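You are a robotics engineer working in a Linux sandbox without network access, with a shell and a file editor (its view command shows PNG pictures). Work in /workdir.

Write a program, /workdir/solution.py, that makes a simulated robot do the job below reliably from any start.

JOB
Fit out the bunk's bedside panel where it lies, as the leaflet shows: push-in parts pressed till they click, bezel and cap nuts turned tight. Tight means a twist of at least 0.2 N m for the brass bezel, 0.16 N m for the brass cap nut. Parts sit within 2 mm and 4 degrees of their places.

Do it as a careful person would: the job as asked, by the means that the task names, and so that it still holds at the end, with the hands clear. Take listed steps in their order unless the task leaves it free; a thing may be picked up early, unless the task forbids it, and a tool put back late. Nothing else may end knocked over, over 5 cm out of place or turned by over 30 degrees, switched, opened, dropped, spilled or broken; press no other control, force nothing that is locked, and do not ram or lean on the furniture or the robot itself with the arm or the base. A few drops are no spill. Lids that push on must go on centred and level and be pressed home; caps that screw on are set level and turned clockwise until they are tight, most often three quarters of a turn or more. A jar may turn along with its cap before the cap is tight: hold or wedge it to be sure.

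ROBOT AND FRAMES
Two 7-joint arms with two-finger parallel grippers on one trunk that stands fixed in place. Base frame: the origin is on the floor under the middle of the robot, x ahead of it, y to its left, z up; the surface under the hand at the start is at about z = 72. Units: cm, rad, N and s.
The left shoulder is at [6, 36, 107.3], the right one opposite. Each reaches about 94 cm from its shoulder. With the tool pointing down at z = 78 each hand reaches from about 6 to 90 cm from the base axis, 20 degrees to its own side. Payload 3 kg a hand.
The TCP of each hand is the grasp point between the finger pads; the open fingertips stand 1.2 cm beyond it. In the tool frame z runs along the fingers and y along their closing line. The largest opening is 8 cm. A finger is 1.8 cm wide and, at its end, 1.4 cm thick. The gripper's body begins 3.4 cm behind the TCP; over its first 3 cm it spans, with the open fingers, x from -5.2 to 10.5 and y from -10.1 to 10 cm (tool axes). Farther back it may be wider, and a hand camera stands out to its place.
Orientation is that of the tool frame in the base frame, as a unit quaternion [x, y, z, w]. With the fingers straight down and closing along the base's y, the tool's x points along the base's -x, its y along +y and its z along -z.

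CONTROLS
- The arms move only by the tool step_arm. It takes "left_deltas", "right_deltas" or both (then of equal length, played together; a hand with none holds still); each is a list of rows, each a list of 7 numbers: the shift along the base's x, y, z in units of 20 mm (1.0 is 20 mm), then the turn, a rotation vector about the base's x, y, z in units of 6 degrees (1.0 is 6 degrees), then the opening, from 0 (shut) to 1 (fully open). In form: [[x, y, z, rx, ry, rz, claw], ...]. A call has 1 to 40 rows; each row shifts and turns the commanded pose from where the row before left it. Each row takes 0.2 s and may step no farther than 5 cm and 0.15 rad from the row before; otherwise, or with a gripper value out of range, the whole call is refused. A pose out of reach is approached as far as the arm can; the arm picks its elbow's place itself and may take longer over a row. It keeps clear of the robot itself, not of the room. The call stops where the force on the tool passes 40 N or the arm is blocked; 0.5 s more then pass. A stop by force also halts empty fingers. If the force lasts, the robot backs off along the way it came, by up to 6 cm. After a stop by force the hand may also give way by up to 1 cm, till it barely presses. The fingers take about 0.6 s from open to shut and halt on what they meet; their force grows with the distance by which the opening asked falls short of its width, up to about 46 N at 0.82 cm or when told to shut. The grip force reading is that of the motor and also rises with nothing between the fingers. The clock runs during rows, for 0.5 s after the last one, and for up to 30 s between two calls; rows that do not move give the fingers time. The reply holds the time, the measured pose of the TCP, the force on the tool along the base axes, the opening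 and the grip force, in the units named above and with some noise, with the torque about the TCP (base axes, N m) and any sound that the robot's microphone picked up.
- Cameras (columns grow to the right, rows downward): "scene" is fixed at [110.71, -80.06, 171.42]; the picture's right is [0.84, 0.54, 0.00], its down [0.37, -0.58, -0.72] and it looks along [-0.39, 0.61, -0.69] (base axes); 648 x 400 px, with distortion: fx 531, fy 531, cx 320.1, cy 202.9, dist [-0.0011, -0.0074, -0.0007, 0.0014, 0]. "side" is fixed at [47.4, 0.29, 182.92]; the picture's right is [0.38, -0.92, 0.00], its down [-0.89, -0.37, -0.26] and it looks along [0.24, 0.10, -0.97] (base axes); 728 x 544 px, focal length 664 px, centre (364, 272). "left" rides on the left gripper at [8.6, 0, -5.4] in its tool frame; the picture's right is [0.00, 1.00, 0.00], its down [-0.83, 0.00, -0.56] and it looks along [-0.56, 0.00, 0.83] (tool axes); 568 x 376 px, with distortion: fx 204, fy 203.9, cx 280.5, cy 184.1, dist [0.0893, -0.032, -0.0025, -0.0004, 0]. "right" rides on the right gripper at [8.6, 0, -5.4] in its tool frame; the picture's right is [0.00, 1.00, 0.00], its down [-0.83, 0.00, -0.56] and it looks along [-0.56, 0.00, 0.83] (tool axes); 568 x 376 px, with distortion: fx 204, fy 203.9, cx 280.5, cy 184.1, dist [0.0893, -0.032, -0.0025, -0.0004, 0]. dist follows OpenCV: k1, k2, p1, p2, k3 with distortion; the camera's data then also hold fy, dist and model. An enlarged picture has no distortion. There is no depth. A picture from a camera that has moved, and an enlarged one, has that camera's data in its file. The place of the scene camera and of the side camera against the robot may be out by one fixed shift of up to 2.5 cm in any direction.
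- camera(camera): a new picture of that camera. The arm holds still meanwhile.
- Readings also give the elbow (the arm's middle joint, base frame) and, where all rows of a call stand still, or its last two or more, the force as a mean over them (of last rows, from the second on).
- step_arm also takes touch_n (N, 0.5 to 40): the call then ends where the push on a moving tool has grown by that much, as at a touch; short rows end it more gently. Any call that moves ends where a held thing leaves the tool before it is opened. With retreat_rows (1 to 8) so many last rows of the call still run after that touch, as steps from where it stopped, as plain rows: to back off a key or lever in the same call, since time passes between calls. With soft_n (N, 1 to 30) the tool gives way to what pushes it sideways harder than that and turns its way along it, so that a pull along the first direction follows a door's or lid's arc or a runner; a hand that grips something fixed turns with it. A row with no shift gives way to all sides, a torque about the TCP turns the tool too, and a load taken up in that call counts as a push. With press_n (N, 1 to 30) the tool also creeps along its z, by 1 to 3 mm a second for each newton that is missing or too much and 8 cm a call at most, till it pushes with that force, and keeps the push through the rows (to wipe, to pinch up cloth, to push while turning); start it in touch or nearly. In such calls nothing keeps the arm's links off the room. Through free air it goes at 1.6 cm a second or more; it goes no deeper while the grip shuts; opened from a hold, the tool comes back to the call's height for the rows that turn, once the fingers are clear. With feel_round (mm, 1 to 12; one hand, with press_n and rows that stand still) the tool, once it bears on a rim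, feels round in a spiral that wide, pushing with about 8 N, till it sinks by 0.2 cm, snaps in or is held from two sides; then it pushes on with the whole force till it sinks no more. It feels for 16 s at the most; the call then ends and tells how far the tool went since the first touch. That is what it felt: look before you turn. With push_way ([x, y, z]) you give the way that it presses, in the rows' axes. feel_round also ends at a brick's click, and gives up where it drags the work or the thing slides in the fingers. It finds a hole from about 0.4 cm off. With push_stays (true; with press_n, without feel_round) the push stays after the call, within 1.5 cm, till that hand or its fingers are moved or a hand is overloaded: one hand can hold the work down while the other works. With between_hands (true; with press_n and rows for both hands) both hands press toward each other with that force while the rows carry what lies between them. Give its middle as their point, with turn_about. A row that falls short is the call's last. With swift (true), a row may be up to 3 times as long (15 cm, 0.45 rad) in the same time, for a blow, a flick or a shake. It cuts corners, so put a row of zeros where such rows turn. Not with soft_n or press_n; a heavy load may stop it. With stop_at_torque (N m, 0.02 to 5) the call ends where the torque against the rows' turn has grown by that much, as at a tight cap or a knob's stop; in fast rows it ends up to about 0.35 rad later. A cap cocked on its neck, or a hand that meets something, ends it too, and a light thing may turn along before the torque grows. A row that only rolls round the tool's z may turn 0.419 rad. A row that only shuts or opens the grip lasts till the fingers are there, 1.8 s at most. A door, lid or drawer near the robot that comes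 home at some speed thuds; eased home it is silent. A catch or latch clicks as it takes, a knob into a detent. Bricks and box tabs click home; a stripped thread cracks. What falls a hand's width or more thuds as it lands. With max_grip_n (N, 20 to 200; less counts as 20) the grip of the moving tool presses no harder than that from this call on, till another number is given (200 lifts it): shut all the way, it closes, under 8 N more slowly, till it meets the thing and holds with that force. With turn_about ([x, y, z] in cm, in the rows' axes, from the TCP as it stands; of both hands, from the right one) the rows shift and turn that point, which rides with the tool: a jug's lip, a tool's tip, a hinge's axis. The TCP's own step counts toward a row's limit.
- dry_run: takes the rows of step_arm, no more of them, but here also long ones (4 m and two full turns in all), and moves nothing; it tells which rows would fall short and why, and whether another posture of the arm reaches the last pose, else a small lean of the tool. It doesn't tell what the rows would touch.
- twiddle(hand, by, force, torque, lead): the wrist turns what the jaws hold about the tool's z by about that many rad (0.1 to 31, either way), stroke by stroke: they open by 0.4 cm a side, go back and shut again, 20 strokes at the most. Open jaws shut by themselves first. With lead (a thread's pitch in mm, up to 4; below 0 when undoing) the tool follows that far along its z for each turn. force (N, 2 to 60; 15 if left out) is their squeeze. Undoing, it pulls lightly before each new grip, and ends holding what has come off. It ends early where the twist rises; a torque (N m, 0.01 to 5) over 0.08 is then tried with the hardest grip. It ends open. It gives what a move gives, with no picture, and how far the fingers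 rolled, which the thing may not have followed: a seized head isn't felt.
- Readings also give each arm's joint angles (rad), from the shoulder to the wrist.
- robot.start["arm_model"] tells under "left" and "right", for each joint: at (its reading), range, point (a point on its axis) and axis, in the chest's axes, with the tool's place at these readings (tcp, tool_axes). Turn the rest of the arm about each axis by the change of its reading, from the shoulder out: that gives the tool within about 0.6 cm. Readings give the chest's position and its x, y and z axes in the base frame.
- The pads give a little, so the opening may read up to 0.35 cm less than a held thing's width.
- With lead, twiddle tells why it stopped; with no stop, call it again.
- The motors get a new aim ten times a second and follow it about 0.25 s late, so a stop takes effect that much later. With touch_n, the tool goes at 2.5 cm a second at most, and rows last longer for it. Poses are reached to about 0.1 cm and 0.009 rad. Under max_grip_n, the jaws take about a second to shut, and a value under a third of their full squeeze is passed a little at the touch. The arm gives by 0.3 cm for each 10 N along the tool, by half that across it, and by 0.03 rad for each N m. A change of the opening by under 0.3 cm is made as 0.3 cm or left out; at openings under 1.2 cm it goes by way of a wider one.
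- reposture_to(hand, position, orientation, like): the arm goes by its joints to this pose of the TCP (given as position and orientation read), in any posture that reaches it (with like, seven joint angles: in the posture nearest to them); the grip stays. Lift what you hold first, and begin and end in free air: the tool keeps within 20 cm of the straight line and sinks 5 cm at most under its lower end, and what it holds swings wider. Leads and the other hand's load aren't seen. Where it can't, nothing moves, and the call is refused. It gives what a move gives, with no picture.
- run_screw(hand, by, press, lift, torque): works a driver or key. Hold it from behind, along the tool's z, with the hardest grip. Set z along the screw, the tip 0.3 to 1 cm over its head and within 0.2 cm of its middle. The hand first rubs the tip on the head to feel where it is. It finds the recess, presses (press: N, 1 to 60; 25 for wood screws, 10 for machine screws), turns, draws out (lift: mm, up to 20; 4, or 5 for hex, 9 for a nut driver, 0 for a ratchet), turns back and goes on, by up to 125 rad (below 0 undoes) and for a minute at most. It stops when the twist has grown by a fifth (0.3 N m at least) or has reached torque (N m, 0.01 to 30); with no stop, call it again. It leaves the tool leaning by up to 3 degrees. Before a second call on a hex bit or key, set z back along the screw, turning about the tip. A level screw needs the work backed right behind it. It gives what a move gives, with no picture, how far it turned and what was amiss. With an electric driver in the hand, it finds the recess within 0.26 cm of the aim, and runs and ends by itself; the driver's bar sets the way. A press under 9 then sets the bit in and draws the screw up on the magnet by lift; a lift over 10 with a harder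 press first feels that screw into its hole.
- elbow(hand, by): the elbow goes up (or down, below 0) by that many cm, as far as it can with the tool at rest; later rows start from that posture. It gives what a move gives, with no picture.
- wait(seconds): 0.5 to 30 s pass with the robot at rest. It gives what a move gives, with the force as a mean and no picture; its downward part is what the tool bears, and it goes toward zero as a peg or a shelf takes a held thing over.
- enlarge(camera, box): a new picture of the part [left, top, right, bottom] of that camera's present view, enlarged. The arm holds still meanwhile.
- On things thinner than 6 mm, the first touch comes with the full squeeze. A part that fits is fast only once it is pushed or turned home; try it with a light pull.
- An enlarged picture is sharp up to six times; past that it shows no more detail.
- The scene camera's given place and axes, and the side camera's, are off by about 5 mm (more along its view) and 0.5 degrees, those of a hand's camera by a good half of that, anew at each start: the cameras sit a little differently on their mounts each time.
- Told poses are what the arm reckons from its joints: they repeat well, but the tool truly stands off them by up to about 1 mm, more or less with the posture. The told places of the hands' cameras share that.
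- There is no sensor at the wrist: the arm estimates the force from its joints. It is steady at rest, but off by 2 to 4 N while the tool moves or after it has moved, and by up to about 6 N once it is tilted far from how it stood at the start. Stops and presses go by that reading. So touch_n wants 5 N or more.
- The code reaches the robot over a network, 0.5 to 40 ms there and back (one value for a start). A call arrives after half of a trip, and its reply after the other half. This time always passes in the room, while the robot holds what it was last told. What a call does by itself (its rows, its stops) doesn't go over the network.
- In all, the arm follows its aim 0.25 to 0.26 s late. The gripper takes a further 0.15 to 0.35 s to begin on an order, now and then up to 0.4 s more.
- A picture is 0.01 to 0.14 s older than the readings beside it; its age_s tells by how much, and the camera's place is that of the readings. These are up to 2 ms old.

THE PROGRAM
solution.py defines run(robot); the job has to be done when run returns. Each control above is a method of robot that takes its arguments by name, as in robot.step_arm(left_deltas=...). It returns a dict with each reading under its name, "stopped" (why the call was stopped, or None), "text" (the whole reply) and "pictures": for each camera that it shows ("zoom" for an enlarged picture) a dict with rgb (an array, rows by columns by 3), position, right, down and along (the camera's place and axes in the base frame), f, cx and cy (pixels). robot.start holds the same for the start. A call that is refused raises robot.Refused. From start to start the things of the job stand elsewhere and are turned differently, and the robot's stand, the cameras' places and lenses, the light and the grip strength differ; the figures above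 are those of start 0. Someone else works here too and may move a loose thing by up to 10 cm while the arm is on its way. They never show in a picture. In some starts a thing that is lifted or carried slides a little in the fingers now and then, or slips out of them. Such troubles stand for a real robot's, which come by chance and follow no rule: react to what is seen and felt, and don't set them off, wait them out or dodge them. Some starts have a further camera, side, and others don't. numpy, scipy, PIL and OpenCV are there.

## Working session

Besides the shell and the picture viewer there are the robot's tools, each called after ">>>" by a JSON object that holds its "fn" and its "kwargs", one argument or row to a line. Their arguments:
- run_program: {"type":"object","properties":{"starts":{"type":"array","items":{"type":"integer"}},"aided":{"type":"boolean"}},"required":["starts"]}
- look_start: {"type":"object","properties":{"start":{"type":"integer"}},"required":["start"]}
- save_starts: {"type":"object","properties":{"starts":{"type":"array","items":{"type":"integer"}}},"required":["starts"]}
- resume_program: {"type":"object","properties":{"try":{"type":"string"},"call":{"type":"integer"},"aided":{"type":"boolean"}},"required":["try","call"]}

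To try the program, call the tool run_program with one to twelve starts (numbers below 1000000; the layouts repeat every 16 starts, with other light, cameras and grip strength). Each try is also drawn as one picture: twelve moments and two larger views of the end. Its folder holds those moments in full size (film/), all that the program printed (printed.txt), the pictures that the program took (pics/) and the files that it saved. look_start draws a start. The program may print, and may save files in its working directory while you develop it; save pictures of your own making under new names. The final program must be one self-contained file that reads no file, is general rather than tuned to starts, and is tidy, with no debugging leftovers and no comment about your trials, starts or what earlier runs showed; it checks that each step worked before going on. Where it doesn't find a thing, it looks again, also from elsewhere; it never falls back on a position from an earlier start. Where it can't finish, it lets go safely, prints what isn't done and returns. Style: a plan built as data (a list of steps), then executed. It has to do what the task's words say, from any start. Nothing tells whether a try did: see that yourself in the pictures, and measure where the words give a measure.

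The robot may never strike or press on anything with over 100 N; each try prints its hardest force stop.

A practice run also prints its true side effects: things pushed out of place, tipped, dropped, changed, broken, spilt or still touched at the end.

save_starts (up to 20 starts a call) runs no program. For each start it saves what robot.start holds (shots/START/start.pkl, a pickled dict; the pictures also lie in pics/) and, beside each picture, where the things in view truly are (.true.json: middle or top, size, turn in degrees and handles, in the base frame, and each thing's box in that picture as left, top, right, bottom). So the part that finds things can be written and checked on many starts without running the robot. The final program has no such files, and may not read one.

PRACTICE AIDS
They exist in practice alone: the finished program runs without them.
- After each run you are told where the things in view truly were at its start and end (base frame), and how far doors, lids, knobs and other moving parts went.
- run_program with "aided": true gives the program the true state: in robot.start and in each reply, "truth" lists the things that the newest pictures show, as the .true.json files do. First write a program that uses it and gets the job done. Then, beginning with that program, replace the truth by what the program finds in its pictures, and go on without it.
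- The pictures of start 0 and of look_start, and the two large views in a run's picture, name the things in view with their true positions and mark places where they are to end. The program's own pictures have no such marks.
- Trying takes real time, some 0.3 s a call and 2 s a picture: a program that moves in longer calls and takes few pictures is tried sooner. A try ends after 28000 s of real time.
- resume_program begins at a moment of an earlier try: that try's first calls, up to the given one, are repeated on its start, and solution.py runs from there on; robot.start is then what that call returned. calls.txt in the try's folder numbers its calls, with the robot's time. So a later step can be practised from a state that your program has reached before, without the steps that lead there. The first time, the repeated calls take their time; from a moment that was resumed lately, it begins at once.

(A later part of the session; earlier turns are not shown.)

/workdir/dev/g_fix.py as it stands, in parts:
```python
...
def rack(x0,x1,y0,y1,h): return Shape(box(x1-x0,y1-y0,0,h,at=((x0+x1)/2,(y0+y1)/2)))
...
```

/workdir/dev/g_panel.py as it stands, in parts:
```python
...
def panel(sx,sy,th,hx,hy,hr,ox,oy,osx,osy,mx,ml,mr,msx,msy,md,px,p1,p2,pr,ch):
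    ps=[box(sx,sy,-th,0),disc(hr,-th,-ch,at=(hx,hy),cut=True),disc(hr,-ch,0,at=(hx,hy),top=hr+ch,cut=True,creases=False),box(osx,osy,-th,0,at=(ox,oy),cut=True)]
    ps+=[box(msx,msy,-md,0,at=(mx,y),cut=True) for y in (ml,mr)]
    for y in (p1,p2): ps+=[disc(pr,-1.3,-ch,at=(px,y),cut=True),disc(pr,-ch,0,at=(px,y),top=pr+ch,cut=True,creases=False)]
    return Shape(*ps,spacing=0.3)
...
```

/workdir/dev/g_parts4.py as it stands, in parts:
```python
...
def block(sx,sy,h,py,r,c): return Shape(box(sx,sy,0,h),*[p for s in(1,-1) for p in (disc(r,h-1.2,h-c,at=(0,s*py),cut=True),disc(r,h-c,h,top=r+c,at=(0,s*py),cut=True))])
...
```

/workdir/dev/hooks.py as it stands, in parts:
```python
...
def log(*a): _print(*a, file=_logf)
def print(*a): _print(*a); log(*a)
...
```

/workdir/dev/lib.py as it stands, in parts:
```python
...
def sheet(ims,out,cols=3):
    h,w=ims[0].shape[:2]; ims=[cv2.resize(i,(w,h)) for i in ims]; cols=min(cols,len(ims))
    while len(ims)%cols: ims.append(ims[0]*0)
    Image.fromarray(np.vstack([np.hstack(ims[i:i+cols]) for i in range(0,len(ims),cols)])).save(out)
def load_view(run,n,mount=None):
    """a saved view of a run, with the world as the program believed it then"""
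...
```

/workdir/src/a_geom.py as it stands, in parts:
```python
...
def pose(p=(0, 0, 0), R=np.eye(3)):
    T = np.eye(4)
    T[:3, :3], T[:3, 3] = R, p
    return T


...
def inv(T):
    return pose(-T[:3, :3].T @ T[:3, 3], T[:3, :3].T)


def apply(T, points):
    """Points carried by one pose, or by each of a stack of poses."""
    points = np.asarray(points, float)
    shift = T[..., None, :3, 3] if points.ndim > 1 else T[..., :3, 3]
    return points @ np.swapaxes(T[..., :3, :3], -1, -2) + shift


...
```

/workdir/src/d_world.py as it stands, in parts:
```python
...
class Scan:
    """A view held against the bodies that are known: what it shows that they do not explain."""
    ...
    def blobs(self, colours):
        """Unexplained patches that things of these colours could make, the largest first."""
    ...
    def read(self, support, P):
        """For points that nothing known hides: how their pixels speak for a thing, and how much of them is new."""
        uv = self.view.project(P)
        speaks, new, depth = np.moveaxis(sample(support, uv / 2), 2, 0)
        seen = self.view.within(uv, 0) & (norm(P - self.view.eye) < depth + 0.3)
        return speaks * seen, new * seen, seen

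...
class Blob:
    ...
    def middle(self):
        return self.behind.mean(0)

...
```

```bash
cd /workdir && cat src/i_fitting.py
```

```text
# ------------------------------------------------------------------ fitting

LIGHTLY, FIRMLY = ({"push_way": [0, 0, -1], "soft_n": soft} for soft in (3, 6))
ENTERED = 0.33  # from this depth on, a part is past the lead-in of its hole


class Fitting(Hands):
    """Puts parts into their seats and makes them fast."""

    @property
    def clicked(self):
        return self.catches[-1:] == [True]

    @property
    def unlatched(self):
        return self.catches[-1:] == [False]

    def enter(self, arm, move):
        """Lowers the held part into its hole with a light touch.

        Gives the tool's pose with the part at its goal, and whether the hand has room to go that far.
        """
        place, part = move.place, arm.held
        for _ in range(3):
            tool = self.line_up(arm, move)
            (room,), _ = Heights(self.world, [part]).room(arm, tool[None], move.width, move.width)
            if place.travel + room < place.hold - 0.25:
                raise Trouble(f"the {part.name} cannot be put in with this grip")
            lowest = raised(tool, max(-room - 0.1, 0))
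            pushed = place.step and place.step.how == "click" and room > -0.3
            enough = tool[2, 3] + place.travel - (ENTERED if pushed else 0.8 * place.hold)
            for attempt in (lambda: arm.go(lowest, stride=0.4, touch_n=8),
                            lambda: arm.stay(8, press_n=8, **LIGHTLY),
                            lambda: arm.go(pose((*arm.pose[:2, 3], lowest[2, 3]), tool[:3, :3]), stride=0.4, touch_n=8),
                            lambda: arm.stay(4, press_n=10, feel_round=3, push_way=[0, 0, -1])):
                attempt()
                if not arm.gripping:
                    raise Trouble(f"the {part.name} slipped out of the fingers")
                if arm.pose[2, 3] < enough:
                    return tool, room > -0.3
            self.ease(arm)
            self.reach(arm, raised(arm.pose, max(tool[2, 3] + place.travel + 1 - arm.pose[2, 3], 1)))
        raise Trouble(f"the {part.name} did not go into its hole")

    @staticmethod
    def ease(arm):
        """Takes the push off, so that the arm does not spring when it lets go."""
        arm.stay(6, press_n=3, **LIGHTLY)

    def push(self, arm, home, twist=0.0, ramp=0.15):
        """Presses straight down, ever harder, until a click is heard, and eases off again.

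        The arm yields sideways under the load, which wedges a tall part, so it works round the line through home.
        """
        def rock(force, radius):
            p, R = np.r_[home[:2, 3], arm.pose[2, 3]], home[:3, :3]
            circle = [pose(p + turn(Z, a) @ (radius, 0, 0), turn(Z, twist * np.sin(np.radians(a))) @ R)
                      for a in range(0, 720, 45)]
            arm.follow([pose(p, R)] * 3 + circle + [pose(p, R)] * 2, press_n=force, **FIRMLY)

        for attempt in (lambda: arm.stay(9, press_n=20, **FIRMLY), lambda: rock(25, 0.1), lambda: rock(30, 0.25),
                        lambda: arm.go(raised(arm.pose, -3 * ramp), stride=ramp, rest=3)):
            if not self.clicked:
                attempt()
        self.ease(arm)

    def lay(self, arm, goal):
        """Presses the held part down gently until it is at its height or sinks no more."""
        for force in (8, 8, 12):
            if arm.held.pose[2, 3] > goal[2, 3] + 0.1:
                arm.stay(10, press_n=force, **LIGHTLY)
        self.ease(arm)

    def pressing(self, part, step):
        """The cost, the arm and the pose in which fingertips best press on a part in its seat."""
        height, opening = step.press
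        top, options = apply(self.world.panel.pose @ step.seat, (0, 0, height)), []
        heights = Heights(self.world, [part])
        for arm, yaw, tilt in itertools.product(self.arms, range(0, 360, 30 if part.kind.round else 180), (0, 12, -12)):
            tool = pointing(top + 1.2 * Z, heading(part.pose[:3, 0]) + yaw, tilt)
            (room,), (crowding,) = heights.room(arm, tool[None], opening, opening)
            cost = arm.posture(tool).cost + crowding + 0.2 * abs(tilt) + 20 * max(-room, 0) + 0.5 * arm.parked
            options.append((cost, arm, tool))
        return min(options, key=lambda option: option[0])

    def press_home(self, part, step, ramp=0.15):
        """Presses a part that stands in its hole with the fingertips; gives the arm that did it."""
        _, arm, tool = self.pressing(part, step)
        above = raised(tool, max(apply(part.pose, (0, 0, step.press[0]))[2] + 2.2 - tool[2, 3], 1.0))
        self.travel(arm, above, step.press[1])
        arm.go(raised(tool, -0.1), stride=0.4, touch_n=8)
        if step.how == "click" or self.unlatched:
            self.push(arm, tool, ramp=ramp)
        else:
            arm.stay(10, press_n=12, **FIRMLY)
            self.ease(arm)
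        self.reach(arm, raised(tool, 4))
        return arm

    def latch_again(self, spot):
        """Presses on the fitted parts near a spot until the catch that was heard to let go has taken again."""
        near = [(part, part.step) for part in self.world.parts
                if part.fitted and part.step.press and norm(part.middle - spot) < 7]
        for cost, part, step in sorted(((self.pressing(*pair)[0], *pair) for pair in near), key=lambda row: row[0]):
            if self.unlatched and cost < 12:
                self.press_home(part, step)

    def tighten(self, arm, move, home):
        """Turns the held part, which stands on its thread, until it is tight and down; undoes it if it binds."""
        part, step = arm.held, move.place.step
        height, tool = arm.pose[2, 3] - home[2, 3], home @ arm.grip @ move.grasp
        arm.held, part.pose = None, move.goal

        def twiddle(by):
            reply = arm.call("twiddle", hand=arm.name, by=by, force=20, torque=1.5 * step.torque,
                             lead=step.pitch * np.sign(by))
            arm.asked = move.gap
            return "rose to the torque" in reply["text"]

        if np.abs(tool - home).max() > 0.1:
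            arm.stay(4, move.gap)
            self.reach(arm, raised(tool, height))
        for _ in range(9):
            loose = self.unlatched
            if twiddle(31):
                self.let_go(arm, part, move.gap)
                if self.seated(arm, part, step):
                    return
                self.travel(arm, raised(tool, np.clip(part.pose[2, 3] - move.goal[2, 3], 0, step.travel)), move.gap)
                twiddle(-7)
            elif loose and self.unlatched:
                self.let_go(arm, part, move.gap)
                self.latch_again(part.middle)
                self.travel(arm, raised(tool, 0.3), move.gap)
            elif arm.pose[2, 3] < tool[2, 3] - 0.25:
                arm.stay(4, move.gap)
                self.reach(arm, raised(arm.pose, tool[2, 3] - arm.pose[2, 3]))
        self.let_go(arm, part, move.gap)
        raise DeadEnd(f"the {part.name} does not screw down tight")

    def seated(self, arm, part, step):
        """Looks at a part that was let go at its seat, and corrects its pose; gives whether it is down."""
        world = self.world
        self.reach(arm, Heights(world).clear_above(arm, arm.pose, 2))
        arm.stay(2, OPEN)
        if part.shape.radius > 8:  # the height of a long part shows only from the side
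            self.travel(arm, Heights(world).clear_above(arm, pointing(part.middle + [3, 0, 6], 0, 12), 0))
        seat = min(Place(world.panel.pose @ step.seat, step=step).poses(part.kind), key=lambda T: norm(T - part.pose).sum())
        view = arm.zoom(np.vstack([apply(T, part.shape.corners) for T in (seat, part.pose)]), 1.5)
        correction = self.check_place(view, world.panel, seat[:3, 3], 0.1)
        others = [body.at(correction @ body.pose) for body in world.bodies([part])]
        down, loose = (Fitter([view], [part.at(correction @ T)], others, pose(T[:3, 3]), twist_spread(*sigma)).best()
                       for T, sigma in ((seat, ((0.05, 0.05, 0.15), (1, 1, 0.5))), (part.pose, ((0.15, 0.15, 0.5), 3))))
        if down.quality > 0.4 and down.twist[2] < 0.25 and down.evidence > loose.evidence - 0.1 * down.length:
            part.pose = seat
            return True
        if loose.quality < 0.35:
            raise Trouble(f"the {part.name} is not in its seat")
        part.pose = inv(correction) @ loose.move @ correction @ part.pose
        return False

    def fit(self, arm, move):
        """Puts the held part into its seat and makes it fast; gives whether it is."""
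        part, step = arm.held, move.place.step
        self.catches.clear()
        home, all_the_way = self.enter(arm, move)
        arm.stay(2, max_grip_n=FULL_GRIP)
        if step.how == "screw":
            self.tighten(arm, move, home)
            return True
        if all_the_way and step.how == "click":
            self.push(arm, home, 8.0 * part.kind.round)
        elif all_the_way:
            self.lay(arm, move.goal)
        self.let_go(arm, part, move.gap)
        for ramp in (0.15, 0.3, 0.45):
            if self.seated(arm, part, step) and (self.clicked or step.how == "lay"):
                return True
            arm = self.press_home(part, step, ramp)
        down = self.seated(arm, part, step)
        if down and step.how == "click" and not self.clicked:
            print(f"The {part.name} is down, but no click was heard.")
        return down


class Assembly(Fitting):
    """Works through the plan, and starts a step afresh where it goes wrong."""

    def coming(self, steps):
        """The parts of some steps as they will sit."""
        return [Body(step.part, KINDS[step.part].shape, "", self.world.panel.pose @ step.seat) for step in steps]

    def aside(self, part, steps):
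        """A move that takes the part of a later step to a place where it can wait."""
        n = [step.part for step in steps].index(part.name)
        return Planner(self.world, self.arms, part, steps[n], self.coming(steps[:n])).plan(aside=True)

    def make_room(self, steps):
        """A move that frees the part of a later step where the first step would shut it in."""
        world, coming = self.world, self.coming(steps[:1])
        for part in world.loose():
            if part.pose is not None and part.name != steps[0].part and apart(part, coming[0]) < 13:
                if np.isinf(Planner(world, self.arms, part, steps[0], coming).grip_cost()):
                    if move := self.aside(part, steps) or Planner(world, self.arms, part, steps[0]).drag():
                        return move
        return None

    def unblock(self, part, steps):
        """A move that takes away a loose part which bars the way to another."""
        near = [other for other in self.world.loose() if other is not part and other.pose is not None]
        for other in sorted(near, key=lambda other: apart(part, other))[:3]:
            if Planner(self.world, self.arms, part, steps[0], gone=[other]).plan():
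                return self.aside(other, steps)
        return None

    def next_move(self, steps):
        """The move to make for the first of these steps."""
        parts = self.find(self.world.loose(steps[0].part))
        planners = [Planner(self.world, self.arms, part, steps[0]) for part in parts]
        for way in (Planner.plan, lambda planner: self.unblock(planner.part, steps), Planner.drag):
            if move := cheapest(map(way, planners)):
                return move
        for planner in planners:
            planner.part.forget()
        raise Trouble(f"there is no way to grip the {steps[0].part}")

    def carry(self, move):
        """Makes one move; gives whether its part is home after it."""
        arm, part = move.arm, move.part
        if not move.width:
            self.drag(move)
        elif not self.pick(move):
            return False
        elif move.place.step:
            part.step = move.place.step if self.fit(arm, move) else None
        elif move.place.host:
            self.enter(arm, move)
            self.lay(arm, move.goal)
            self.let_go(arm, part, move.gap)
            part.pose = move.goal
        else:
            self.put_down(arm, move)
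        return part.fitted

    def recover(self, move):
        """Gets the hand free after a trouble: puts down what it still holds, or else looks for the part anew."""
        arm = move.arm
        arm.stay(10)  # fingers that have lost their part take that long to shut
        if arm.held and arm.gripping:
            self.reach(arm, raised(arm.pose, 2))
            with suppress(Trouble):
                self.check_grip(arm, arm.zoom(apply(arm.held.pose, arm.held.shape.corners), 0.9))
            self.put_down(arm, Planner(self.world, self.arms, move.part, PLAN[0]).somewhere(move))
        else:
            arm.held = None
            arm.stay(3, max(arm.asked, move.gap))
            self.look_again(arm, move.part)

    def complete(self, steps):
        """Does the first of these steps."""
        trouble, misfits = None, 0
        for _ in range(16):
            try:
                if self.unfinished:
                    self.recover(self.unfinished)
                self.unfinished = None
                move = self.unfinished = self.make_room(steps) or self.next_move(steps)
                home, self.unfinished = self.carry(move), None
                if home:
                    return self.latch_again(move.part.middle)
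                misfits += bool(move.place.step)
                if misfits > 3:
                    raise DeadEnd(f"the {move.part.name} does not go home")
            except Trouble as latest:
                if isinstance(latest, DeadEnd) or str(latest) == str(trouble) and not self.unfinished:
                    raise
                trouble = latest
        raise trouble or Trouble(f"the {steps[0].part} does not get to its seat")

    def stand_back(self):
        """Puts down what is still held and takes both hands away."""
        for _ in range(3):
            with suppress(Trouble):
                if self.unfinished and self.unfinished.arm.held:
                    self.recover(self.unfinished)
        for arm in self.busy_first:
            with suppress(Trouble):
                self.park(arm)


def run(robot):
    assembly, todo = Assembly(robot), list(PLAN)
    try:
        assembly.survey()
        while todo:
            assembly.complete(todo)
            del todo[0]
    except (Trouble, robot.Refused) as trouble:
        print(f"Stopped, because {trouble}. Not fitted: {', '.join(step.part for step in todo)}.")
    else:
        print("The panel is fitted out.")
    assembly.stand_back()
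```

```bash
cd /workdir/dev && cat t_rests.py t_loc3.py t_plan.py r_chaos.py r_all.py hooks.py lib.py
```

```text
from t_case import *
# every way that each part can lie, on the table and on the panel: is there a route?
s=0; arms=arms_of(s)
for n in map(int,sys.argv[1:]):
    for i,rest in enumerate(KINDS[PLAN[n].part].rests):
        for xy,z,yaw in (((70,-30),72,20),((68,2),75.15,100)):
            w=upto(true_world(s),n)
            for q in w.parts[n+1:]:
                if q.pose is not None and norm(q.middle[:2]-xy)<9: q.pose=None
            p=w.parts[n]; p.pose=placed(*xy,z,yaw)@rest; out=[]
            for k in range(5):
                m=Planner(w,arms,p,PLAN[n]).plan()
                if m is None: out.append('NONE'); break
                out.append(f"{m.cost:.0f}{'R' if m.rough else ''}"); p.pose=m.goal
                if m.place.step: break
            print(p.name,np.round(rest[2,:3],1),xy,' '.join(out),flush=True)
from lib import *
import re
# replay every LOCATE of some runs
for run in sys.argv[1:]:
    run,_,pick=run.partition(':'); rows=re.findall(r"LOCATE (.*) views(\[.*?\]) spot\[(.*?)\] -> (.*) \S+s",open(f'/workdir/runs/{run}/log.txt').read())
    for i in map(int,pick.split(',')) if pick else range(len(rows)):
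        name,ns,spot,old=rows[i]; vs=[load_view(run,n) for n in eval(ns)]; w=vs[-1][1]; spot=np.array(spot.split(),float)
        p=min(w.loose(name),key=lambda p:-1 if p.pose is None else norm(p.middle-spot)); p.pose=None
        t=time.time(); m=Search([Scan(v,w) for v,_ in vs],p,spot,Heights(w)).best()
        print(run[2:],name[-9:],np.round(apply(m.pose,p.shape.middle),1),np.round(m.pose[2,:3],1),f'score{m.score:.0f} c{m.cover:.2f} q{m.quality:.2f} {time.time()-t:.0f}s | was',re.search('score.*',old)[0],flush=True)
from lib import *
def true_world(s):
    w=World(); yc=YC[s]
    w.set_panel(placed(72,yc,75.15)); w.rack.pose=placed(78.25,yc+32,72); w.block.pose=placed(80,yc-29.5,72)
    w.leaflet.pose=placed(96,yc,72)
    T=truth_of(s)
    for p in w.parts:
        t=[t for t in T if t['name']==p.name]
        if t: p.pose=true_pose(t[0]); T.remove(t[0])
    return w
def arms_of(s):
    D=start_of(s); rb=SimpleNamespace(start=D); rd=dict(D); return [Arm(rb,rd,[],h) for h in ('left','right')]
def describe(m,p):
    a=p.pose@m.grasp; b=m.goal@m.grasp
    f=lambda T:f"{np.round(T[:3,3],1)} yaw{swing_and_yaw(T)[1]:.0f} tilt{-np.degrees(np.arcsin(T[2,0])):.0f} slack{m.arm.posture(T).slack:.2f}"
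    return f"{m.arm.name[0]} g{np.round(m.grasp[:3,3],2)} w{m.width:.2f} | {f(a)} -> {'SEAT' if m.place.step else 'DRAG' if not m.width else 'block' if m.place.host else 'put'} {f(b)} cost {m.cost:.1f}{' ROUGH' if m.rough else ''}"

def bench_of(w,s):
    b=Assembly.__new__(Assembly); b.world=w; b.arms=arms_of(s); b.find=lambda parts:[p for p in parts if p.pose is not None]; return b
def walk(b,first=0,last=18,quiet=True):
    for n in range(first,last):
        if not b.find(b.world.loose(PLAN[n].part)): print('  no pose',PLAN[n].part); p=b.world.loose(PLAN[n].part)[0]; p.pose=b.world.panel.pose@PLAN[n].seat; p.step=PLAN[n]; continue
        for i in range(6):
            t=time.time()
            try: m=b.make_room(PLAN[n:]) or b.next_move(PLAN[n:])
            except Trouble as e:
                print('  NO PLAN',e,f'{time.time()-t:.1f}s'); p=b.world.loose(PLAN[n].part)[0]; p.pose=b.world.panel.pose@PLAN[n].seat; p.step=PLAN[n]; break
            p=m.part
            if not quiet or not m.place.step and (p.name!=PLAN[n].part or m.rough or i>0) or m.cost>16 or time.time()-t>5: print(' ',n,p.name[-12:].ljust(12),describe(m,p),f'{time.time()-t:.1f}s')
            p.pose=m.goal
            if m.place.step: p.step=m.place.step; break
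if __name__=='__main__':
  import os
  for s in map(int,sys.argv[1:]):
    w=true_world(s); print('START',s)
    f=glob.glob(f'../runs/*_start{s}/s0.state')
    if f:
        d=pickle.load(open(sorted(f)[-1],'rb'))
        for k in ('leaflet','rack','block'): getattr(w,k).pose=d['fixtures'][k]
        for p,(T,_) in zip(w.parts,d['parts']):
            if p.name=='peg': p.pose=T
    walk(bench_of(w,s),quiet=not os.environ.get('ALL'))
# practice only: lets go of parts in mid-carry, to exercise the recovery
_follow = Arm.follow
CH = dict(rng=None, left=0, steps=range(0, 7), per_step=1)
def _dropping(self, poses, opening=None, **o):
    b = DEV['bench']
    if not (self.held and len(poses) >= 6 and not o and CH['left'] > 0 and CH['rng'].random() < 0.7): return _follow(self, poses, opening, **o)
    H = Heights(b.world, [self.held]); P = apply(np.array(poses) @ self.grip, self.held.shape.hull)
    rough = np.ptp(P[..., 2] - H.over(H.exact, P), axis=1) > 0.5
    w = 0.12 + rough; k = CH['rng'].choice(len(poses), p=w / w.sum())
    CH['left'] -= 1; name = self.held.name
    _follow(self, poses[:k + 1] + [poses[k]], None); _follow(self, [self.pose] * 2, min(self.opening + 1.5, 8)); r = _follow(self, [self.pose] * 5, 0.0)
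    log('DROPPED', name, 'at', self.held.middle); truth(b, name)
    return dict(r, stopped='the held thing left the tool')
Arm.follow = _dropping
def run(robot):
    b = Assembly(robot); CH['rng'] = np.random.default_rng(int(abs(robot.start['left_position'][0] * 1000 + robot.start['right_position'][1] * 77)))
    try:
        b.survey()
        for n in range(max(CH['steps']) + 1):
            CH['left'] = CH['per_step'] * (n in CH['steps']); b.complete(PLAN[n:])
    except (Trouble, robot.Refused) as t: print('Stopped at', n, PLAN[n].part, t)
    else: print('done')
_run = run
def run(robot):
    try: _run(robot)
    except Exception: print(_tb.format_exc()[-900:])
    L = open('log.txt').read().split('\n')
    _print(f"calls {DEV['calls']} pics {DEV['n']} cpu {_time.process_time():.0f}", {k: sum(k in l for l in L) for k in ('MOVE', 'TROUBLE', 'SEARCH', 'LOCATE', 'SLID', 'PRESS', 'heard: pop', 'at 40 N')})


# ===== DEV HOOKS =====
import pickle as _pickle, time as _time, os as _os, traceback as _tb
from PIL import Image as _Image
np.set_printoptions(precision=2, suppress=True, linewidth=200)
DEV = dict(n=0, calls=0, bench=None, tag='', verbose=True)
_print = print
_logf = open('log.txt', 'w', buffering=1)
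def log(*a): _print(*a, file=_logf)
def print(*a): _print(*a); log(*a)
def _f(T): return f"{T[:3,3]} y{swing_and_yaw(T)[1]:.1f} t{-np.degrees(np.arcsin(np.clip(T[2,0],-1,1))):.1f} r{np.degrees(np.arcsin(np.clip(T[2,1],-1,1))):.1f}"
_call = Arm.call
def _logged(self, control, **k):
    r = _call(self, control, **k); DEV['calls'] += 1
    opts = {a: b for a, b in k.items() if not a.endswith('deltas')}
    rows = len(k.get(self.name + '_deltas', []))
    extra = [l.replace("the commanded pose now lies on the row's line, as far along as the tool got","").replace("the force on the tool changed by as much as was asked","TOUCH") for l in r["text"].split("\n") if not l.split(":")[0].strip().startswith(("left_", "right_", "chest", "clock", "left joints", "right joints", "stops so far"))]
    if control != 'enlarge' or 'heard' in r['text']: log(f"   #{DEV['calls']} {r['clock']:.0f}s {self.name[0]} {control[:4]}{rows} {opts or ''} -> {_f(self.pose)} w{self.opening:.2f} F{self.read('contact_force')} M{self.read('wrist_torque')}", '|'.join(extra)[:420])
    return r
Arm.call = _logged
_picture = Arm.picture
def _saved(self, box):
    v = _picture(self, box); DEV['n'] += 1; v.number = DEV['n']
    name = f"v{DEV['n']:03d}"
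    _Image.fromarray(v.rgb).save(name + '.png')
    w = DEV['bench'].world
    _pickle.dump(dict(arm=self.name, focal=v.focal, centre=v.centre, tool=v.tool, opening=self.opening, mount=self.mount, table_rgb=self.table_rgb,
                      held=w.parts.index(self.held) if self.held else None, grip=self.grip, table_z=w.table_z, tag=DEV['tag'],
                      fixtures={k: getattr(w, k).pose for k in ('panel', 'jig', 'rack', 'block', 'leaflet')},
                      parts=[(p.pose, p.fitted) for p in w.parts], truth=self.readings.get('truth')), open(name + '.pkl', 'wb'))
    log(f"   #{DEV['calls']} {name} {self.name[0]} zoom{v.focal/204:.1f} {DEV['tag']}")
    return v
Arm.picture = _saved
_best = Fitter.best
def _best_logged(self):
    f = _best(self)
    if DEV['verbose']: log(f"      fit {[b.name for b in self.bodies][:2]} views{[getattr(v,'number',0) for v in self.views]} shift{f.twist[:3]} turn{np.degrees(f.twist[3:6])} q{f.quality:.2f} len{f.length:.0f}", f.twist[6:9] if len(f.twist) > 6 else '')
    return f
Fitter.best = _best_logged
_identify = identify
def identify(scan, blob, names):
    DEV['verbose'] = False; t = _time.process_time()
    m = _identify(scan, blob, names); DEV['verbose'] = True
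    log(f"      identify {list(HUES)[blob.hue]} {blob.area:.0f} at{blob.middle}:", m and f"{m.name} {apply(m.pose, KINDS[m.name].shape.middle)} up{m.pose[2,:3]} x{heading(m.pose[:3,0]):.0f} z{heading(m.pose[:3,2]):.0f} score{m.score:.1f} cover{m.cover:.2f} q{m.quality:.2f} sight{m.in_sight:.2f} good={m.good}", f"{_time.process_time()-t:.1f}s")
    return m
_init = Bench.__init__
def _init_logged(self, robot):
    _init(self, robot); DEV['bench'] = self
Bench.__init__ = _init_logged
def dump_state(bench, name):
    w = bench.world
    _pickle.dump(dict(calls=DEV['calls'], n=DEV['n'], table_z=w.table_z, fixtures={k: getattr(w, k).pose for k in ('panel', 'jig', 'rack', 'block', 'leaflet')},
        parts=[(p.pose, p.fitted) for p in w.parts], readings={k: v for k, v in bench.arms[0].readings.items() if k != 'pictures'},
        arms=[{k: getattr(a, k) for k in ('lens', 'told_offset', 'mount', 'table_rgb', 'asked', 'parked', 'shoulder', 'name', 'side')} for a in bench.arms]), open(name + '.state', 'wb'))
    log('STATE', name, 'after call', DEV['calls'])
def load_state(cls, robot, path):
    d = _pickle.load(open(path, 'rb')); b = cls.__new__(cls); b.world = w = World(); b.arms = []; b.catches = []; b.unfinished = None; w.table_z = d['table_z']
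    DEV.update(calls=d['calls'], n=d['n'], bench=b)
    for k, T in d['fixtures'].items(): getattr(w, k).pose = T
    for p, (T, f) in zip(w.parts, d['parts']): p.pose, p.step = T, min([s for s in PLAN if s.part == p.name], key=lambda s: norm((w.panel.pose @ s.seat - T)[:3, 3])) if f else None
    for a in d['arms']:
        arm = Arm.__new__(Arm); arm.__dict__.update(a, robot=robot, readings=d['readings'], catches=b.catches, held=None, grip=None, strayed=False); b.arms.append(arm)
    return b
def list_parts(w):
    for k in ('panel', 'rack', 'block', 'leaflet'): T = getattr(w, k).pose; log('  ', k, T[:3, 3], round(float(heading(T[:3, 0])), 1))
    for p in w.parts: log('  ', p.name, None if p.pose is None else f"{p.middle} up{p.pose[2,:3]} x{heading(p.pose[:3,0]):.0f} z{heading(p.pose[:3,2]):.0f}")
def describe(m,p):
    return f"{m.arm.name[0]} g{m.grasp[:3,3]} w{m.width:.2f} | {_f(p.pose@m.grasp)} -> {'SEAT' if m.place.step else 'DRAG' if not m.width else 'block' if m.place.host else 'put'} {_f(m.goal@m.grasp)} cost {m.cost:.1f}{' ROUGH' if m.rough else ''}"
def do_steps(b, first, last=18):
    for n in range(first, last): b.complete(PLAN[n:])
def _wrap(cls, name, before=None, after=None):
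    f = getattr(cls, name)
    def g(self, *a, **k):
        if before: before(self, *a, **k)
        try: r = f(self, *a, **k)
        except Trouble as t:
            if not getattr(t, 'seen', False): log('TROUBLE in', name, ':', t); t.seen = True
            raise
        if after: after(self, r, *a, **k)
        return r
    setattr(cls, name, g)
def _inpanel(self, part):
    T = inv(self.world.panel.pose) @ part.pose
    return f"{T[:3,3]} tilt{angle_between(T[:3,2],Z):.1f}"
_wrap(Assembly, 'carry', before=lambda s, move: log('MOVE', move.part.name, describe(move, move.part)))
_wrap(Assembly, 'sight', after=lambda s, r, arm, part, *a: part.kind.mistakes and log('      doubts', part.doubts))
_wrap(Assembly, 'enter', after=lambda s, r, arm, move: log('      entered', _inpanel(s, arm.held), 'room', r[1], 'home', _f(r[0])))
_wrap(Assembly, 'let_go', before=lambda s, arm, part, gap: log('      let go at', _inpanel(s, part)))
_wrap(Assembly, 'fit', after=lambda s, r, *a: log('FITTED', r))
_wrap(Assembly, 'recover', before=lambda s, *a: log('RECOVER'))
def truth(b, *names):
    r = b.arms[0].robot.camera(camera='scene'); DEV['calls'] += 1
    log('   TRUE', '; '.join(f"{t['name']} {t['centre']} yaw{t['yaw']} tilt{t['tilt']} z{t['foot_top_z']}" for t in r.get('truth', []) if any(n in t['name'] for n in names)), [l for l in r['text'].split('\n') if 'heard' in l] or '')
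    return r
_wrap(Assembly, 'complete', before=lambda s, steps: log('=== STEP', 18 - len(steps), steps[0].part, f"cpu{_time.process_time():.0f}"), after=lambda s, r, steps: dump_state(s, f's{19 - len(steps)}'))
_wrap(Assembly, 'survey', after=lambda s, r: (list_parts(s.world), dump_state(s, 's0')))
_wrap(Assembly, 'seated', after=lambda s, r, arm, part, step: log('      seated', r, _inpanel(s, part), s.catches))
_wrap(Assembly, 'press_home', before=lambda s, part, *a: log('PRESS', part.name))
_wrap(Assembly, 'next_move')
_wrap(Assembly, 'find', before=lambda s, parts: all(p.pose is None for p in parts) and log('SEARCH', parts[0].name))
_wrap(Part, 'forget', before=lambda p: p.pose is not None and log('FORGET', p.name, p.middle))
_wrap(Assembly, 'check_grip', before=lambda s, arm, view: DEV.update(grip=arm.grip), after=lambda s, r, arm, view: (lambda T: (norm(T[:3,3]) > 0.25 or norm(rotvec(T[:3,:3])) > 0.06) and log('SLID', arm.held.name, T[:3,3], np.degrees(rotvec(T[:3,:3]))))(arm.grip @ inv(DEV['grip'])))
_locate = Search.best
def _locate_logged(self, *h):
    DEV['verbose'] = False; t = _time.process_time()
    m = _locate(self, *h); DEV['verbose'] = True
    log(f"LOCATE {m.name} views{[s.view.number for s in self.scans]} spot{self.spot} -> {apply(m.pose, self.part.shape.middle)} up{m.pose[2,:3]} x{heading(m.pose[:3,0]):.0f} z{heading(m.pose[:3,2]):.0f} score{m.score:.1f} cover{m.cover:.2f} q{m.quality:.2f} {_time.process_time()-t:.1f}s")
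    return m
Search.best = _locate_logged
"""development helpers: load the modules into one namespace, load saved pictures"""
import glob, pickle, json, sys, time
from types import SimpleNamespace
from PIL import Image
for _f in sorted(glob.glob('/workdir/src/*.py')):
    exec(compile(open(_f).read(), _f, 'exec'), globals())
np.set_printoptions(precision=3, suppress=True, linewidth=170)
YC=[6.5,16.5,6.5,-8.5,6.5,-8.5,-13.5,6.5,1.5,-8.5,-3.5,-3.5,-3.5,-3.5,-3.5,1.5]
def start_of(s): return pickle.load(open(f'/workdir/shots/{s}/start.pkl','rb'))
def fake_arms(s):
    D=start_of(s); out={}
    for h in ('left','right'):
        out[h]=SimpleNamespace(name=h,mount=MOUNT.copy(),opening=8,told_offset=D[h+'_position']-(camera_pose(D['pictures'][h])@inv(MOUNT))[:3,3],white=np.ones(3))
    return out
def old_view(f,arms):
    d=pickle.load(open(f+'.pkl','rb')); d['rgb']=np.array(Image.open(f+'.png').convert('RGB')); a=arms[d['cam']]; a.opening=d[d['cam']+'_w']
    v=View(d,a); v.name=f.split('/')[-1]; return v
def truth_of(s):
    out=[]
    for c in ('scene','side','left','right'):
        try: T=json.load(open(f'/workdir/shots/{s}/pics/000_{c}.true.json'))['things']
        except FileNotFoundError: continue
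        for t in T:
            if not any(u['name']==t['name'] and u['centre']==t['centre'] for u in out): out.append(t)
    return out
def true_pose(t):
    k=KINDS[t['name']]; R=turn(Z,t['yaw'])@(turn(Y,-90) if t['tilt']>45 else np.eye(3))
    z=t['foot_top_z'][0]-(k.shape.hull@R.T)[:,2].min()
    return pose([*(np.array(t['centre'])-R@k.shape.middle)[:2],z],R)
def overlay(view,bodies,others=(),scale=1,text=''):
    im=cv2.resize((255*(view.rgb/255.)**0.75).astype(np.uint8),None,fx=scale,fy=scale)
    for b in bodies:
        e=Edges(view,[b],[o for o in [*others,*bodies] if o is not b])
        if not len(e.points): continue
        uv,n,_=e.project(inv(view.camera)); off,cl=view.seek(uv,n,1.5)
        for u,o,c in zip(uv,off,cl): cv2.circle(im,tuple(np.round((u+.5)*scale-.5).astype(int)),1 if view.scale(b.middle)*scale>20 else 0,(0,255,0) if c>.3 and abs(o)<1.3 else (255,0,0),-1)
    cv2.putText(im,text or getattr(view,'name',''),(3,12),0,0.42,(255,255,0)); return im
def sheet(ims,out,cols=3):
    h,w=ims[0].shape[:2]; ims=[cv2.resize(i,(w,h)) for i in ims]; cols=min(cols,len(ims))
    while len(ims)%cols: ims.append(ims[0]*0)
    Image.fromarray(np.vstack([np.hstack(ims[i:i+cols]) for i in range(0,len(ims),cols)])).save(out)
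def load_view(run,n,mount=None):
    """a saved view of a run, with the world as the program believed it then"""
    f=glob.glob(f'/workdir/runs/{run}*/v{n:03d}.pkl')[0]; d=pickle.load(open(f,'rb'))
    arm=SimpleNamespace(name=d['arm'],mount=d['mount'] if mount is None else mount,opening=d['opening'],told_offset=np.zeros(3),table_rgb=d['table_rgb'],grip=d['grip'])
    cam=d['tool']@MOUNT
    v=View(dict(rgb=np.array(Image.open(f[:-4]+'.png').convert('RGB')),f=d['focal'],cx=d['centre'][0]+.5,cy=d['centre'][1],position=cam[:3,3],right=cam[:3,0],down=cam[:3,1],along=cam[:3,2]),arm)
    v.name=f"{run} v{n} {d['tag']}"; v.d=d; w=World(); w.table_z=d['table_z']
    for k,T in d['fixtures'].items(): getattr(w,k).pose=T
    for p,(T,fit) in zip(w.parts,d['parts']): p.pose,p.step=T,(PLAN[w.parts.index(p)] if fit else None)
    v.held=None if d['held'] is None else w.parts[d['held']]
    if v.held: v.held.pose=v.tool@d['grip']
    return v,w
```

```bash
cd /workdir/dev && grep -c LOCATE ../runs/030_start33/log.txt; (timeout 500 python t_loc3.py 030_start33 > /tmp/o1.txt 2>&1 &) ; timeout 550 python t_rests.py 0 6 7 10 12 13 2>&1 | tail -60; cat /tmp/o1.txt
```

```text
18
mounting frame [0. 0. 1.] (70, -30) 6
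mounting frame [0. 0. 1.] (68, 2) 10
mounting frame [ 0.  0. -1.] (70, -30) 25 12 6
mounting frame [ 0.  0. -1.] (68, 2) 22 12 6
mounting frame [0.  1.  0.2] (70, -30) 15 6
mounting frame [0.  1.  0.2] (68, 2) 23 15 6
mounting frame [ 0.  -1.   0.2] (70, -30) 15 6
mounting frame [ 0.  -1.   0.2] (68, 2) 23 15 6
mounting frame [1.  0.  0.2] (70, -30) 13 6
mounting frame [1.  0.  0.2] (68, 2) 12 6
mounting frame [-1.   0.   0.2] (70, -30) 13 6
mounting frame [-1.   0.   0.2] (68, 2) 12 6
switch cover [0. 0. 1.] (70, -30) 7
switch cover [0. 0. 1.] (68, 2) 9
switch cover [ 0.  0. -1.] (70, -30) 23 13 6
switch cover [ 0.  0. -1.] (68, 2) 23 13 6
switch cover [1. 0. 0.] (70, -30) 22 13
switch cover [1. 0. 0.] (68, 2) 13
switch cover [-1.  0.  0.] (70, -30) 22 13 6
switch cover [-1.  0.  0.] (68, 2) 14 6
opal lens [0. 0. 1.] (70, -30) 12 6
opal lens [0. 0. 1.] (68, 2) 6
opal lens [ 0.  0. -1.] (70, -30) 26 13 6
opal lens [ 0.  0. -1.] (68, 2) 26 13 6
opal lens [1. 0. 0.] (70, -30) 22 13 6
opal lens [1. 0. 0.] (68, 2) 15 6
left ledge bracket [0. 0. 1.] (70, -30) 8
left ledge bracket [0. 0. 1.] (68, 2) 5
left ledge bracket [1. 0. 0.] (70, -30) 19 14 5
left ledge bracket [1. 0. 0.] (68, 2) 14 5
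left ledge bracket [-1.  0.  0.] (70, -30) 14 5
left ledge bracket [-1.  0.  0.] (68, 2) 14 5
left ledge bracket [0. 1. 0.] (70, -30) 14 5
left ledge bracket [0. 1. 0.] (68, 2) 19 14 5
left ledge bracket [ 0. -1.  0.] (70, -30) 13
left ledge bracket [ 0. -1.  0.] (68, 2) 15 5
ledge board [0. 0. 1.] (70, -30) 5
ledge board [0. 0. 1.] (68, 2) 5
ledge board [0. 1. 0.] (70, -30) 22 11 5
ledge board [0. 1. 0.] (68, 2) 28 22 11 5
ledge board [1. 0. 0.] (70, -30) 20 11 5
ledge board [1. 0. 0.] (68, 2) 11 5
book bar [0. 0. 1.] (70, -30) 5
book bar [0. 0. 1.] (68, 2) 10
book bar [0. 1. 0.] (70, -30) NONE
book bar [0. 1. 0.] (68, 2) NONE
0_start33 peg [83.4 -6.8 72.9] [ 1.  -0.   0.1] score21 c0.76 q0.74 11s | was score20.2 cover0.76 q0.74
0_start33 peg [84.4 -6.5 72.9] [ 0.5 -0.8  0.1] score20 c0.76 q0.71 9s | was score21.2 cover0.76 q0.71
0_start33 peg [ 82.8 -10.9  74.3] [-0.7 -0.5 -0.5] score20 c0.78 q0.78 11s | was score19.5 cover0.77 q0.78
0_start33 s cap nut [ 70.  -23.6  73.2] [0.7 0.8 0.1] score12 c0.84 q0.79 10s | was score5.0 cover0.48 q0.36
0_start33 s cap nut [ 70.  -23.6  73.2] [ 0.3 -1.   0.1] score12 c0.84 q0.81 7s | was score5.3 cover0.49 q0.40
0_start33 s cap nut [ 70.  -23.6  73.2] [-0.7 -0.7  0.1] score13 c0.84 q0.83 9s | was score5.4 cover0.49 q0.41
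0_start33 s cap nut [ 70.  -23.6  73.2] [0.9 0.5 0.1] score12 c0.84 q0.81 8s | was score4.9 cover0.49 q0.33
0_start33 s cap nut [ 70.  -23.6  73.2] [-0.7 -0.7  0.1] score12 c0.85 q0.82 9s | was score4.5 cover0.47 q0.38
0_start33 s cap nut [ 70.  -23.6  73.1] [ 1.  -0.2  0.1] score12 c0.85 q0.80 8s | was score5.9 cover0.50 q0.43
0_start33 s cap nut [ 70.  -23.6  73.2] [ 0.8 -0.6  0.1] score13 c0.84 q0.83 8s | was score5.4 cover0.50 q0.40
0_start33 s cap nut [ 70.  -23.7  73.2] [0.9 0.4 0.1] score13 c0.85 q0.83 11s | was score4.7 cover0.48 q0.38
0_start33 s cap nut [ 70.  -23.6  73.2] [ 0.9 -0.5  0.1] score12 c0.83 q0.80 11s | was score5.0 cover0.49 q0.34
0_start33 s cap nut [ 70.  -23.6  73.2] [ 1.  -0.3  0.1] score13 c0.84 q0.83 10s | was score5.0 cover0.49 q0.34
0_start33 s cap nut [ 70.  -23.6  73.2] [-1.   0.3  0.1] score12 c0.84 q0.82 8s | was score5.6 cover0.49 q0.42
0_start33 s cap nut [ 70.  -23.7  73.1] [-0.7 -0.7  0.1] score13 c0.85 q0.84 8s | was score5.3 cover0.50 q0.36
0_start33 s cap nut [ 70.  -23.6  73.1] [ 1.  -0.2  0.1] score12 c0.85 q0.80 9s | was score4.9 cover0.50 q0.33
0_start33 s cap nut [ 70.  -23.6  73.2] [0.5 0.9 0.1] score12 c0.83 q0.77 9s | was score4.6 cover0.48 q0.38
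0_start33 s cap nut [ 70.  -23.7  73.2] [ 1.  -0.2  0.1] score13 c0.85 q0.84 10s | was score5.2 cover0.50 q0.35
```

```bash
cd /workdir/dev && cat t_hue.py ev.sh; (timeout 560 python t_plan.py 1 3 9 15 > /tmp/o1.txt 2>&1 &) ; timeout 560 python t_plan.py 0 5 10 13 2>&1 | cut -c1-150 | tail -30; sleep 20; cut -c1-150 /tmp/o1.txt
```

```text
from lib import *
COL=np.array([(0,160,0),(30,30,30),(255,255,255),(230,200,140),(130,70,30),(255,220,0),(255,100,0),(0,0,255)])
ims=[]
for a in sys.argv[1:]:
    run,n=a.split(':'); v,w=load_view(run,int(n)); ims+=[v.rgb,(v.hues@COL).astype(np.uint8)]
sheet([cv2.resize(i,(380,252)) for i in ims],'/tmp/a.png',4)
#!/bin/bash
# the troubles of some runs, each with the move it happened in
for d in "$@"; do echo "== $d"; awk '/^MOVE/{n++; m=$0; shown=0} /^(TROUBLE|SLID|SEARCH|PRESS|LOCATE|DROPPED|   TRUE)|at 40 N|FITTED False/{ if(!shown){print "m" n, m; shown=1}; print "   " $0}' /workdir/runs/$d/log.txt | sed "s/ M\[[^]]*\]//; s/  */ /g; s/the commanded pose.*//; s/the [a-z]* arm was stopped: stopped in row//; s/ views\[/ v[/; s/ spot\[[^]]*\]//" | cut -c1-${W:-150} | head -${N:-14}; done
  16 peg          r g[ 0.77 -0.21  3.3 ] w6.60 | [ 76.6 -27.8  73.7] yaw55 tilt0 slack8.98 -> put [63.1 -9.3 76.9] yaw60 tilt0 slack17.38 cost 21.6 11
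  16 peg          r g[ 0.95 -0.    4.  ] w1.17 | [63.6 -9.8 77.1] yaw-30 tilt-42 slack6.22 -> block [ 79.8 -26.3  76.4] yaw75 tilt45 slack7.15 cost 13
  16 peg          r g[-0.   0.   6.3] w2.20 | [ 80.  -25.4  78.7] yaw150 tilt-0 slack5.51 -> SEAT [65.8 -3.5 80. ] yaw90 tilt-0 slack12.32 cost 6.2 5.
  17 peg          r g[0.8 0.  3.3] w6.60 | [ 75.5 -33.1  73.8] yaw-61 tilt-0 slack10.68 -> put [ 66.  -22.5  73.8] yaw30 tilt0 slack17.38 cost 21.5 5.
  17 peg          r g[0.95 0.   4.  ] w1.17 | [ 65.7 -21.9  73.9] yaw120 tilt-42 slack16.62 -> block [ 79.8 -26.3  76.4] yaw75 tilt45 slack7.15 cost 1
START 5
  1 light can    l g[-0.63  0.51  3.44] w5.70 | [91.3 17.9 75.4] yaw174 tilt-30 slack0.28 -> put [65.7 30.3 75.4] yaw111 tilt-30 slack19.74 cost 14.5 
  2 ocker insert r g[0.9 0.  1.8] w2.40 | [ 65.3 -50.8  73.7] yaw87 tilt30 slack14.11 -> put [ 63.  -25.4  77. ] yaw-90 tilt-60 slack17.54 cost 12.8 7
  3 rging insert r g[0.9 0.  1.8] w2.00 | [ 72.3 -33.3  73.9] yaw62 tilt30 slack14.33 -> put [ 70.5 -25.4  77. ] yaw-90 tilt-60 slack11.14 cost 11.7 8
  4 immer insert r g[0.9 0.  2.3] w2.36 | [ 59.8 -52.6  74.1] yaw75 tilt30 slack19.59 -> put [ 70.5 -25.4  77.5] yaw-90 tilt-60 slack11.28 cost 11.6 6
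  16 peg          r g[0.8 0.  3.3] w6.60 | [ 75.7 -40.   73.8] yaw5 tilt-0 slack9.67 -> put [ 66.  -46.5  73.8] yaw-30 tilt-0 slack17.90 cost 21.5 10.
  16 peg          r g[0.95 0.   4.  ] w1.17 | [ 65.7 -47.1  73.9] yaw-120 tilt-42 slack17.47 -> block [ 79.6 -36.4  76.4] yaw59 tilt45 slack9.04 cost 
  16 peg          r g[-0.  -0.   6.3] w2.20 | [ 80.1 -35.5  78.7] yaw89 tilt-0 slack6.18 -> SEAT [ 65.8 -18.5  80. ] yaw45 tilt0 slack18.02 cost 6.2 5
  17 peg          r g[0.91 0.52 3.3 ] w6.60 | [ 80.8 -31.8  73.9] yaw89 tilt-0 slack3.62 -> put [ 66.5 -46.5  73.9] yaw-0 tilt-0 slack17.58 cost 22.1 
  17 peg          r g[0.95 0.   4.  ] w1.17 | [ 66.  -45.8  73.9] yaw90 tilt-42 slack15.93 -> block [ 79.6 -36.4  76.4] yaw59 tilt45 slack9.04 cost 13
START 10
  2 ocker insert r g[ 0.9 -0.   1.8] w2.40 | [ 74.1 -27.1  73.7] yaw92 tilt30 slack9.59 -> put [ 63.4 -20.3  77. ] yaw-60 tilt-60 slack9.98 cost 12.9 
  3 rging insert r g[0.9 0.  1.8] w2.00 | [ 55.7 -26.3  73.9] yaw77 tilt30 slack26.36 -> put [ 63.4 -20.3  77. ] yaw-60 tilt-60 slack9.98 cost 11.9 7.
  4 immer insert r g[0.9 0.  2.3] w2.36 | [ 88.7 -31.6  74.1] yaw55 tilt30 slack1.20 -> put [ 63.4 -20.3  77.4] yaw-60 tilt-60 slack10.11 cost 12.0 6.
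  10 book bar     l g[ 0.  -0.   2.2] w0.00 | [57.9 -6.8 74.2] yaw-0 tilt-0 slack12.18 -> DRAG [56.4 -5.5 74.2] yaw-0 tilt-0 slack14.13 cost 9.7 ROUGH
  no pose peg
  no pose peg
START 13
  2 ocker insert r g[ 0.9 -0.   1.8] w2.40 | [ 75.  -42.8  73.7] yaw62 tilt30 slack11.11 -> put [ 63.4 -20.3  77. ] yaw-60 tilt-60 slack9.98 cost 12.1
  3 rging insert r g[0.9  0.   1.45] w2.90 | [ 81.6 -49.4  73.9] yaw88 tilt-0 slack2.79 -> put [ 63.  -11.5  77.1] yaw-0 tilt-0 slack17.86 cost 16.5 8
  3 rging insert r g[0.9 0.  1.8] w2.00 | [ 63.  -11.8  77.1] yaw90 tilt30 slack18.39 -> put [ 63.4 -20.3  77. ] yaw-60 tilt-60 slack9.98 cost 11.7 6.
  4 immer insert r g[0.45 0.   1.8 ] w2.36 | [ 57.8 -50.2  73.6] yaw-31 tilt0 slack25.18 -> put [ 63.  -11.4  76.8] yaw90 tilt0 slack17.75 cost 16.6 7
  4 immer insert r g[0.9 0.  2.3] w2.36 | [ 63.  -11.9  77.2] yaw90 tilt30 slack18.44 -> put [ 63.4 -20.3  77.4] yaw-60 tilt-60 slack10.10 cost 11.6 5
  no pose peg
  no pose peg
```

```bash
cd /workdir/dev && cat > t_stray.py <<'E'
from lib import *
import re
for run in sys.argv[1:]:
    L=open(f'/workdir/runs/{run}/log.txt').read()
    ns=[int(n) for n in re.findall(r" v(\d+) \w zoom1\.0",L)]
    for n in ns[12:][::2][:8]:
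        v,w=load_view(run,n)
        if w.rack.pose is None or w.block.pose is None: continue
        bl=[b for b in Scan(v,w).blobs({'wood'}) if abs(b.middle[2]-w.panel.pose[2,3])<0.3]
        print(run,n,[(round(b.area,1),np.round(apply(inv(w.panel.pose),b.middle)[:2],0).tolist()) for b in bl])
E
python t_stray.py 030_start26 030_start33 030_start25 030_start42 2>&1 | cut -c1-200
```

```text
030_start26 13 []
030_start26 26 []
030_start26 97 []
030_start26 135 []
030_start26 144 [(np.float32(2.8), [7.0, 7.0])]
030_start33 13 []
030_start33 28 []
030_start33 39 []
030_start33 53 []
030_start33 153 [(np.float32(84.5), [-3.0, -2.0]), (np.float32(11.6), [5.0, -16.0])]
030_start33 161 []
030_start33 169 [(np.float32(7.7), [-2.0, -5.0])]
030_start33 177 [(np.float32(11.8), [-5.0, -8.0])]
030_start25 13 []
030_start25 20 []
030_start25 54 [(np.float32(9.8), [-3.0, -12.0]), (np.float32(2.3), [5.0, -3.0])]
030_start25 103 [(np.float32(10.3), [7.0, 14.0])]
030_start25 126 []
030_start25 141 [(np.float32(6.7), [6.0, -2.0])]
030_start25 143 [(np.float32(4.2), [5.0, -2.0])]
030_start25 149 []
030_start42 13 []
030_start42 20 []
030_start42 97 [(np.float32(2.3), [5.0, -2.0])]
```

```bash
cd /workdir/dev && cat > t_x.py <<'E'
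from lib import *
ims=[]
for run,n in (('030_start33',153),('030_start33',169),('030_start25',54),('030_start25',103),('030_start25',141),('030_start26',144)):
    v,w=load_view(run,n); s=Scan(v,w); im=v.rgb.copy()
    for b in s.blobs({'wood'}):
        for u in b.uv[::2]: im[int(u[1]),int(u[0])]=(255,0,255)
    ims.append(im)
sheet(ims,'/tmp/a.png',3)
E
python t_x.py
```

```text
(no output)
```

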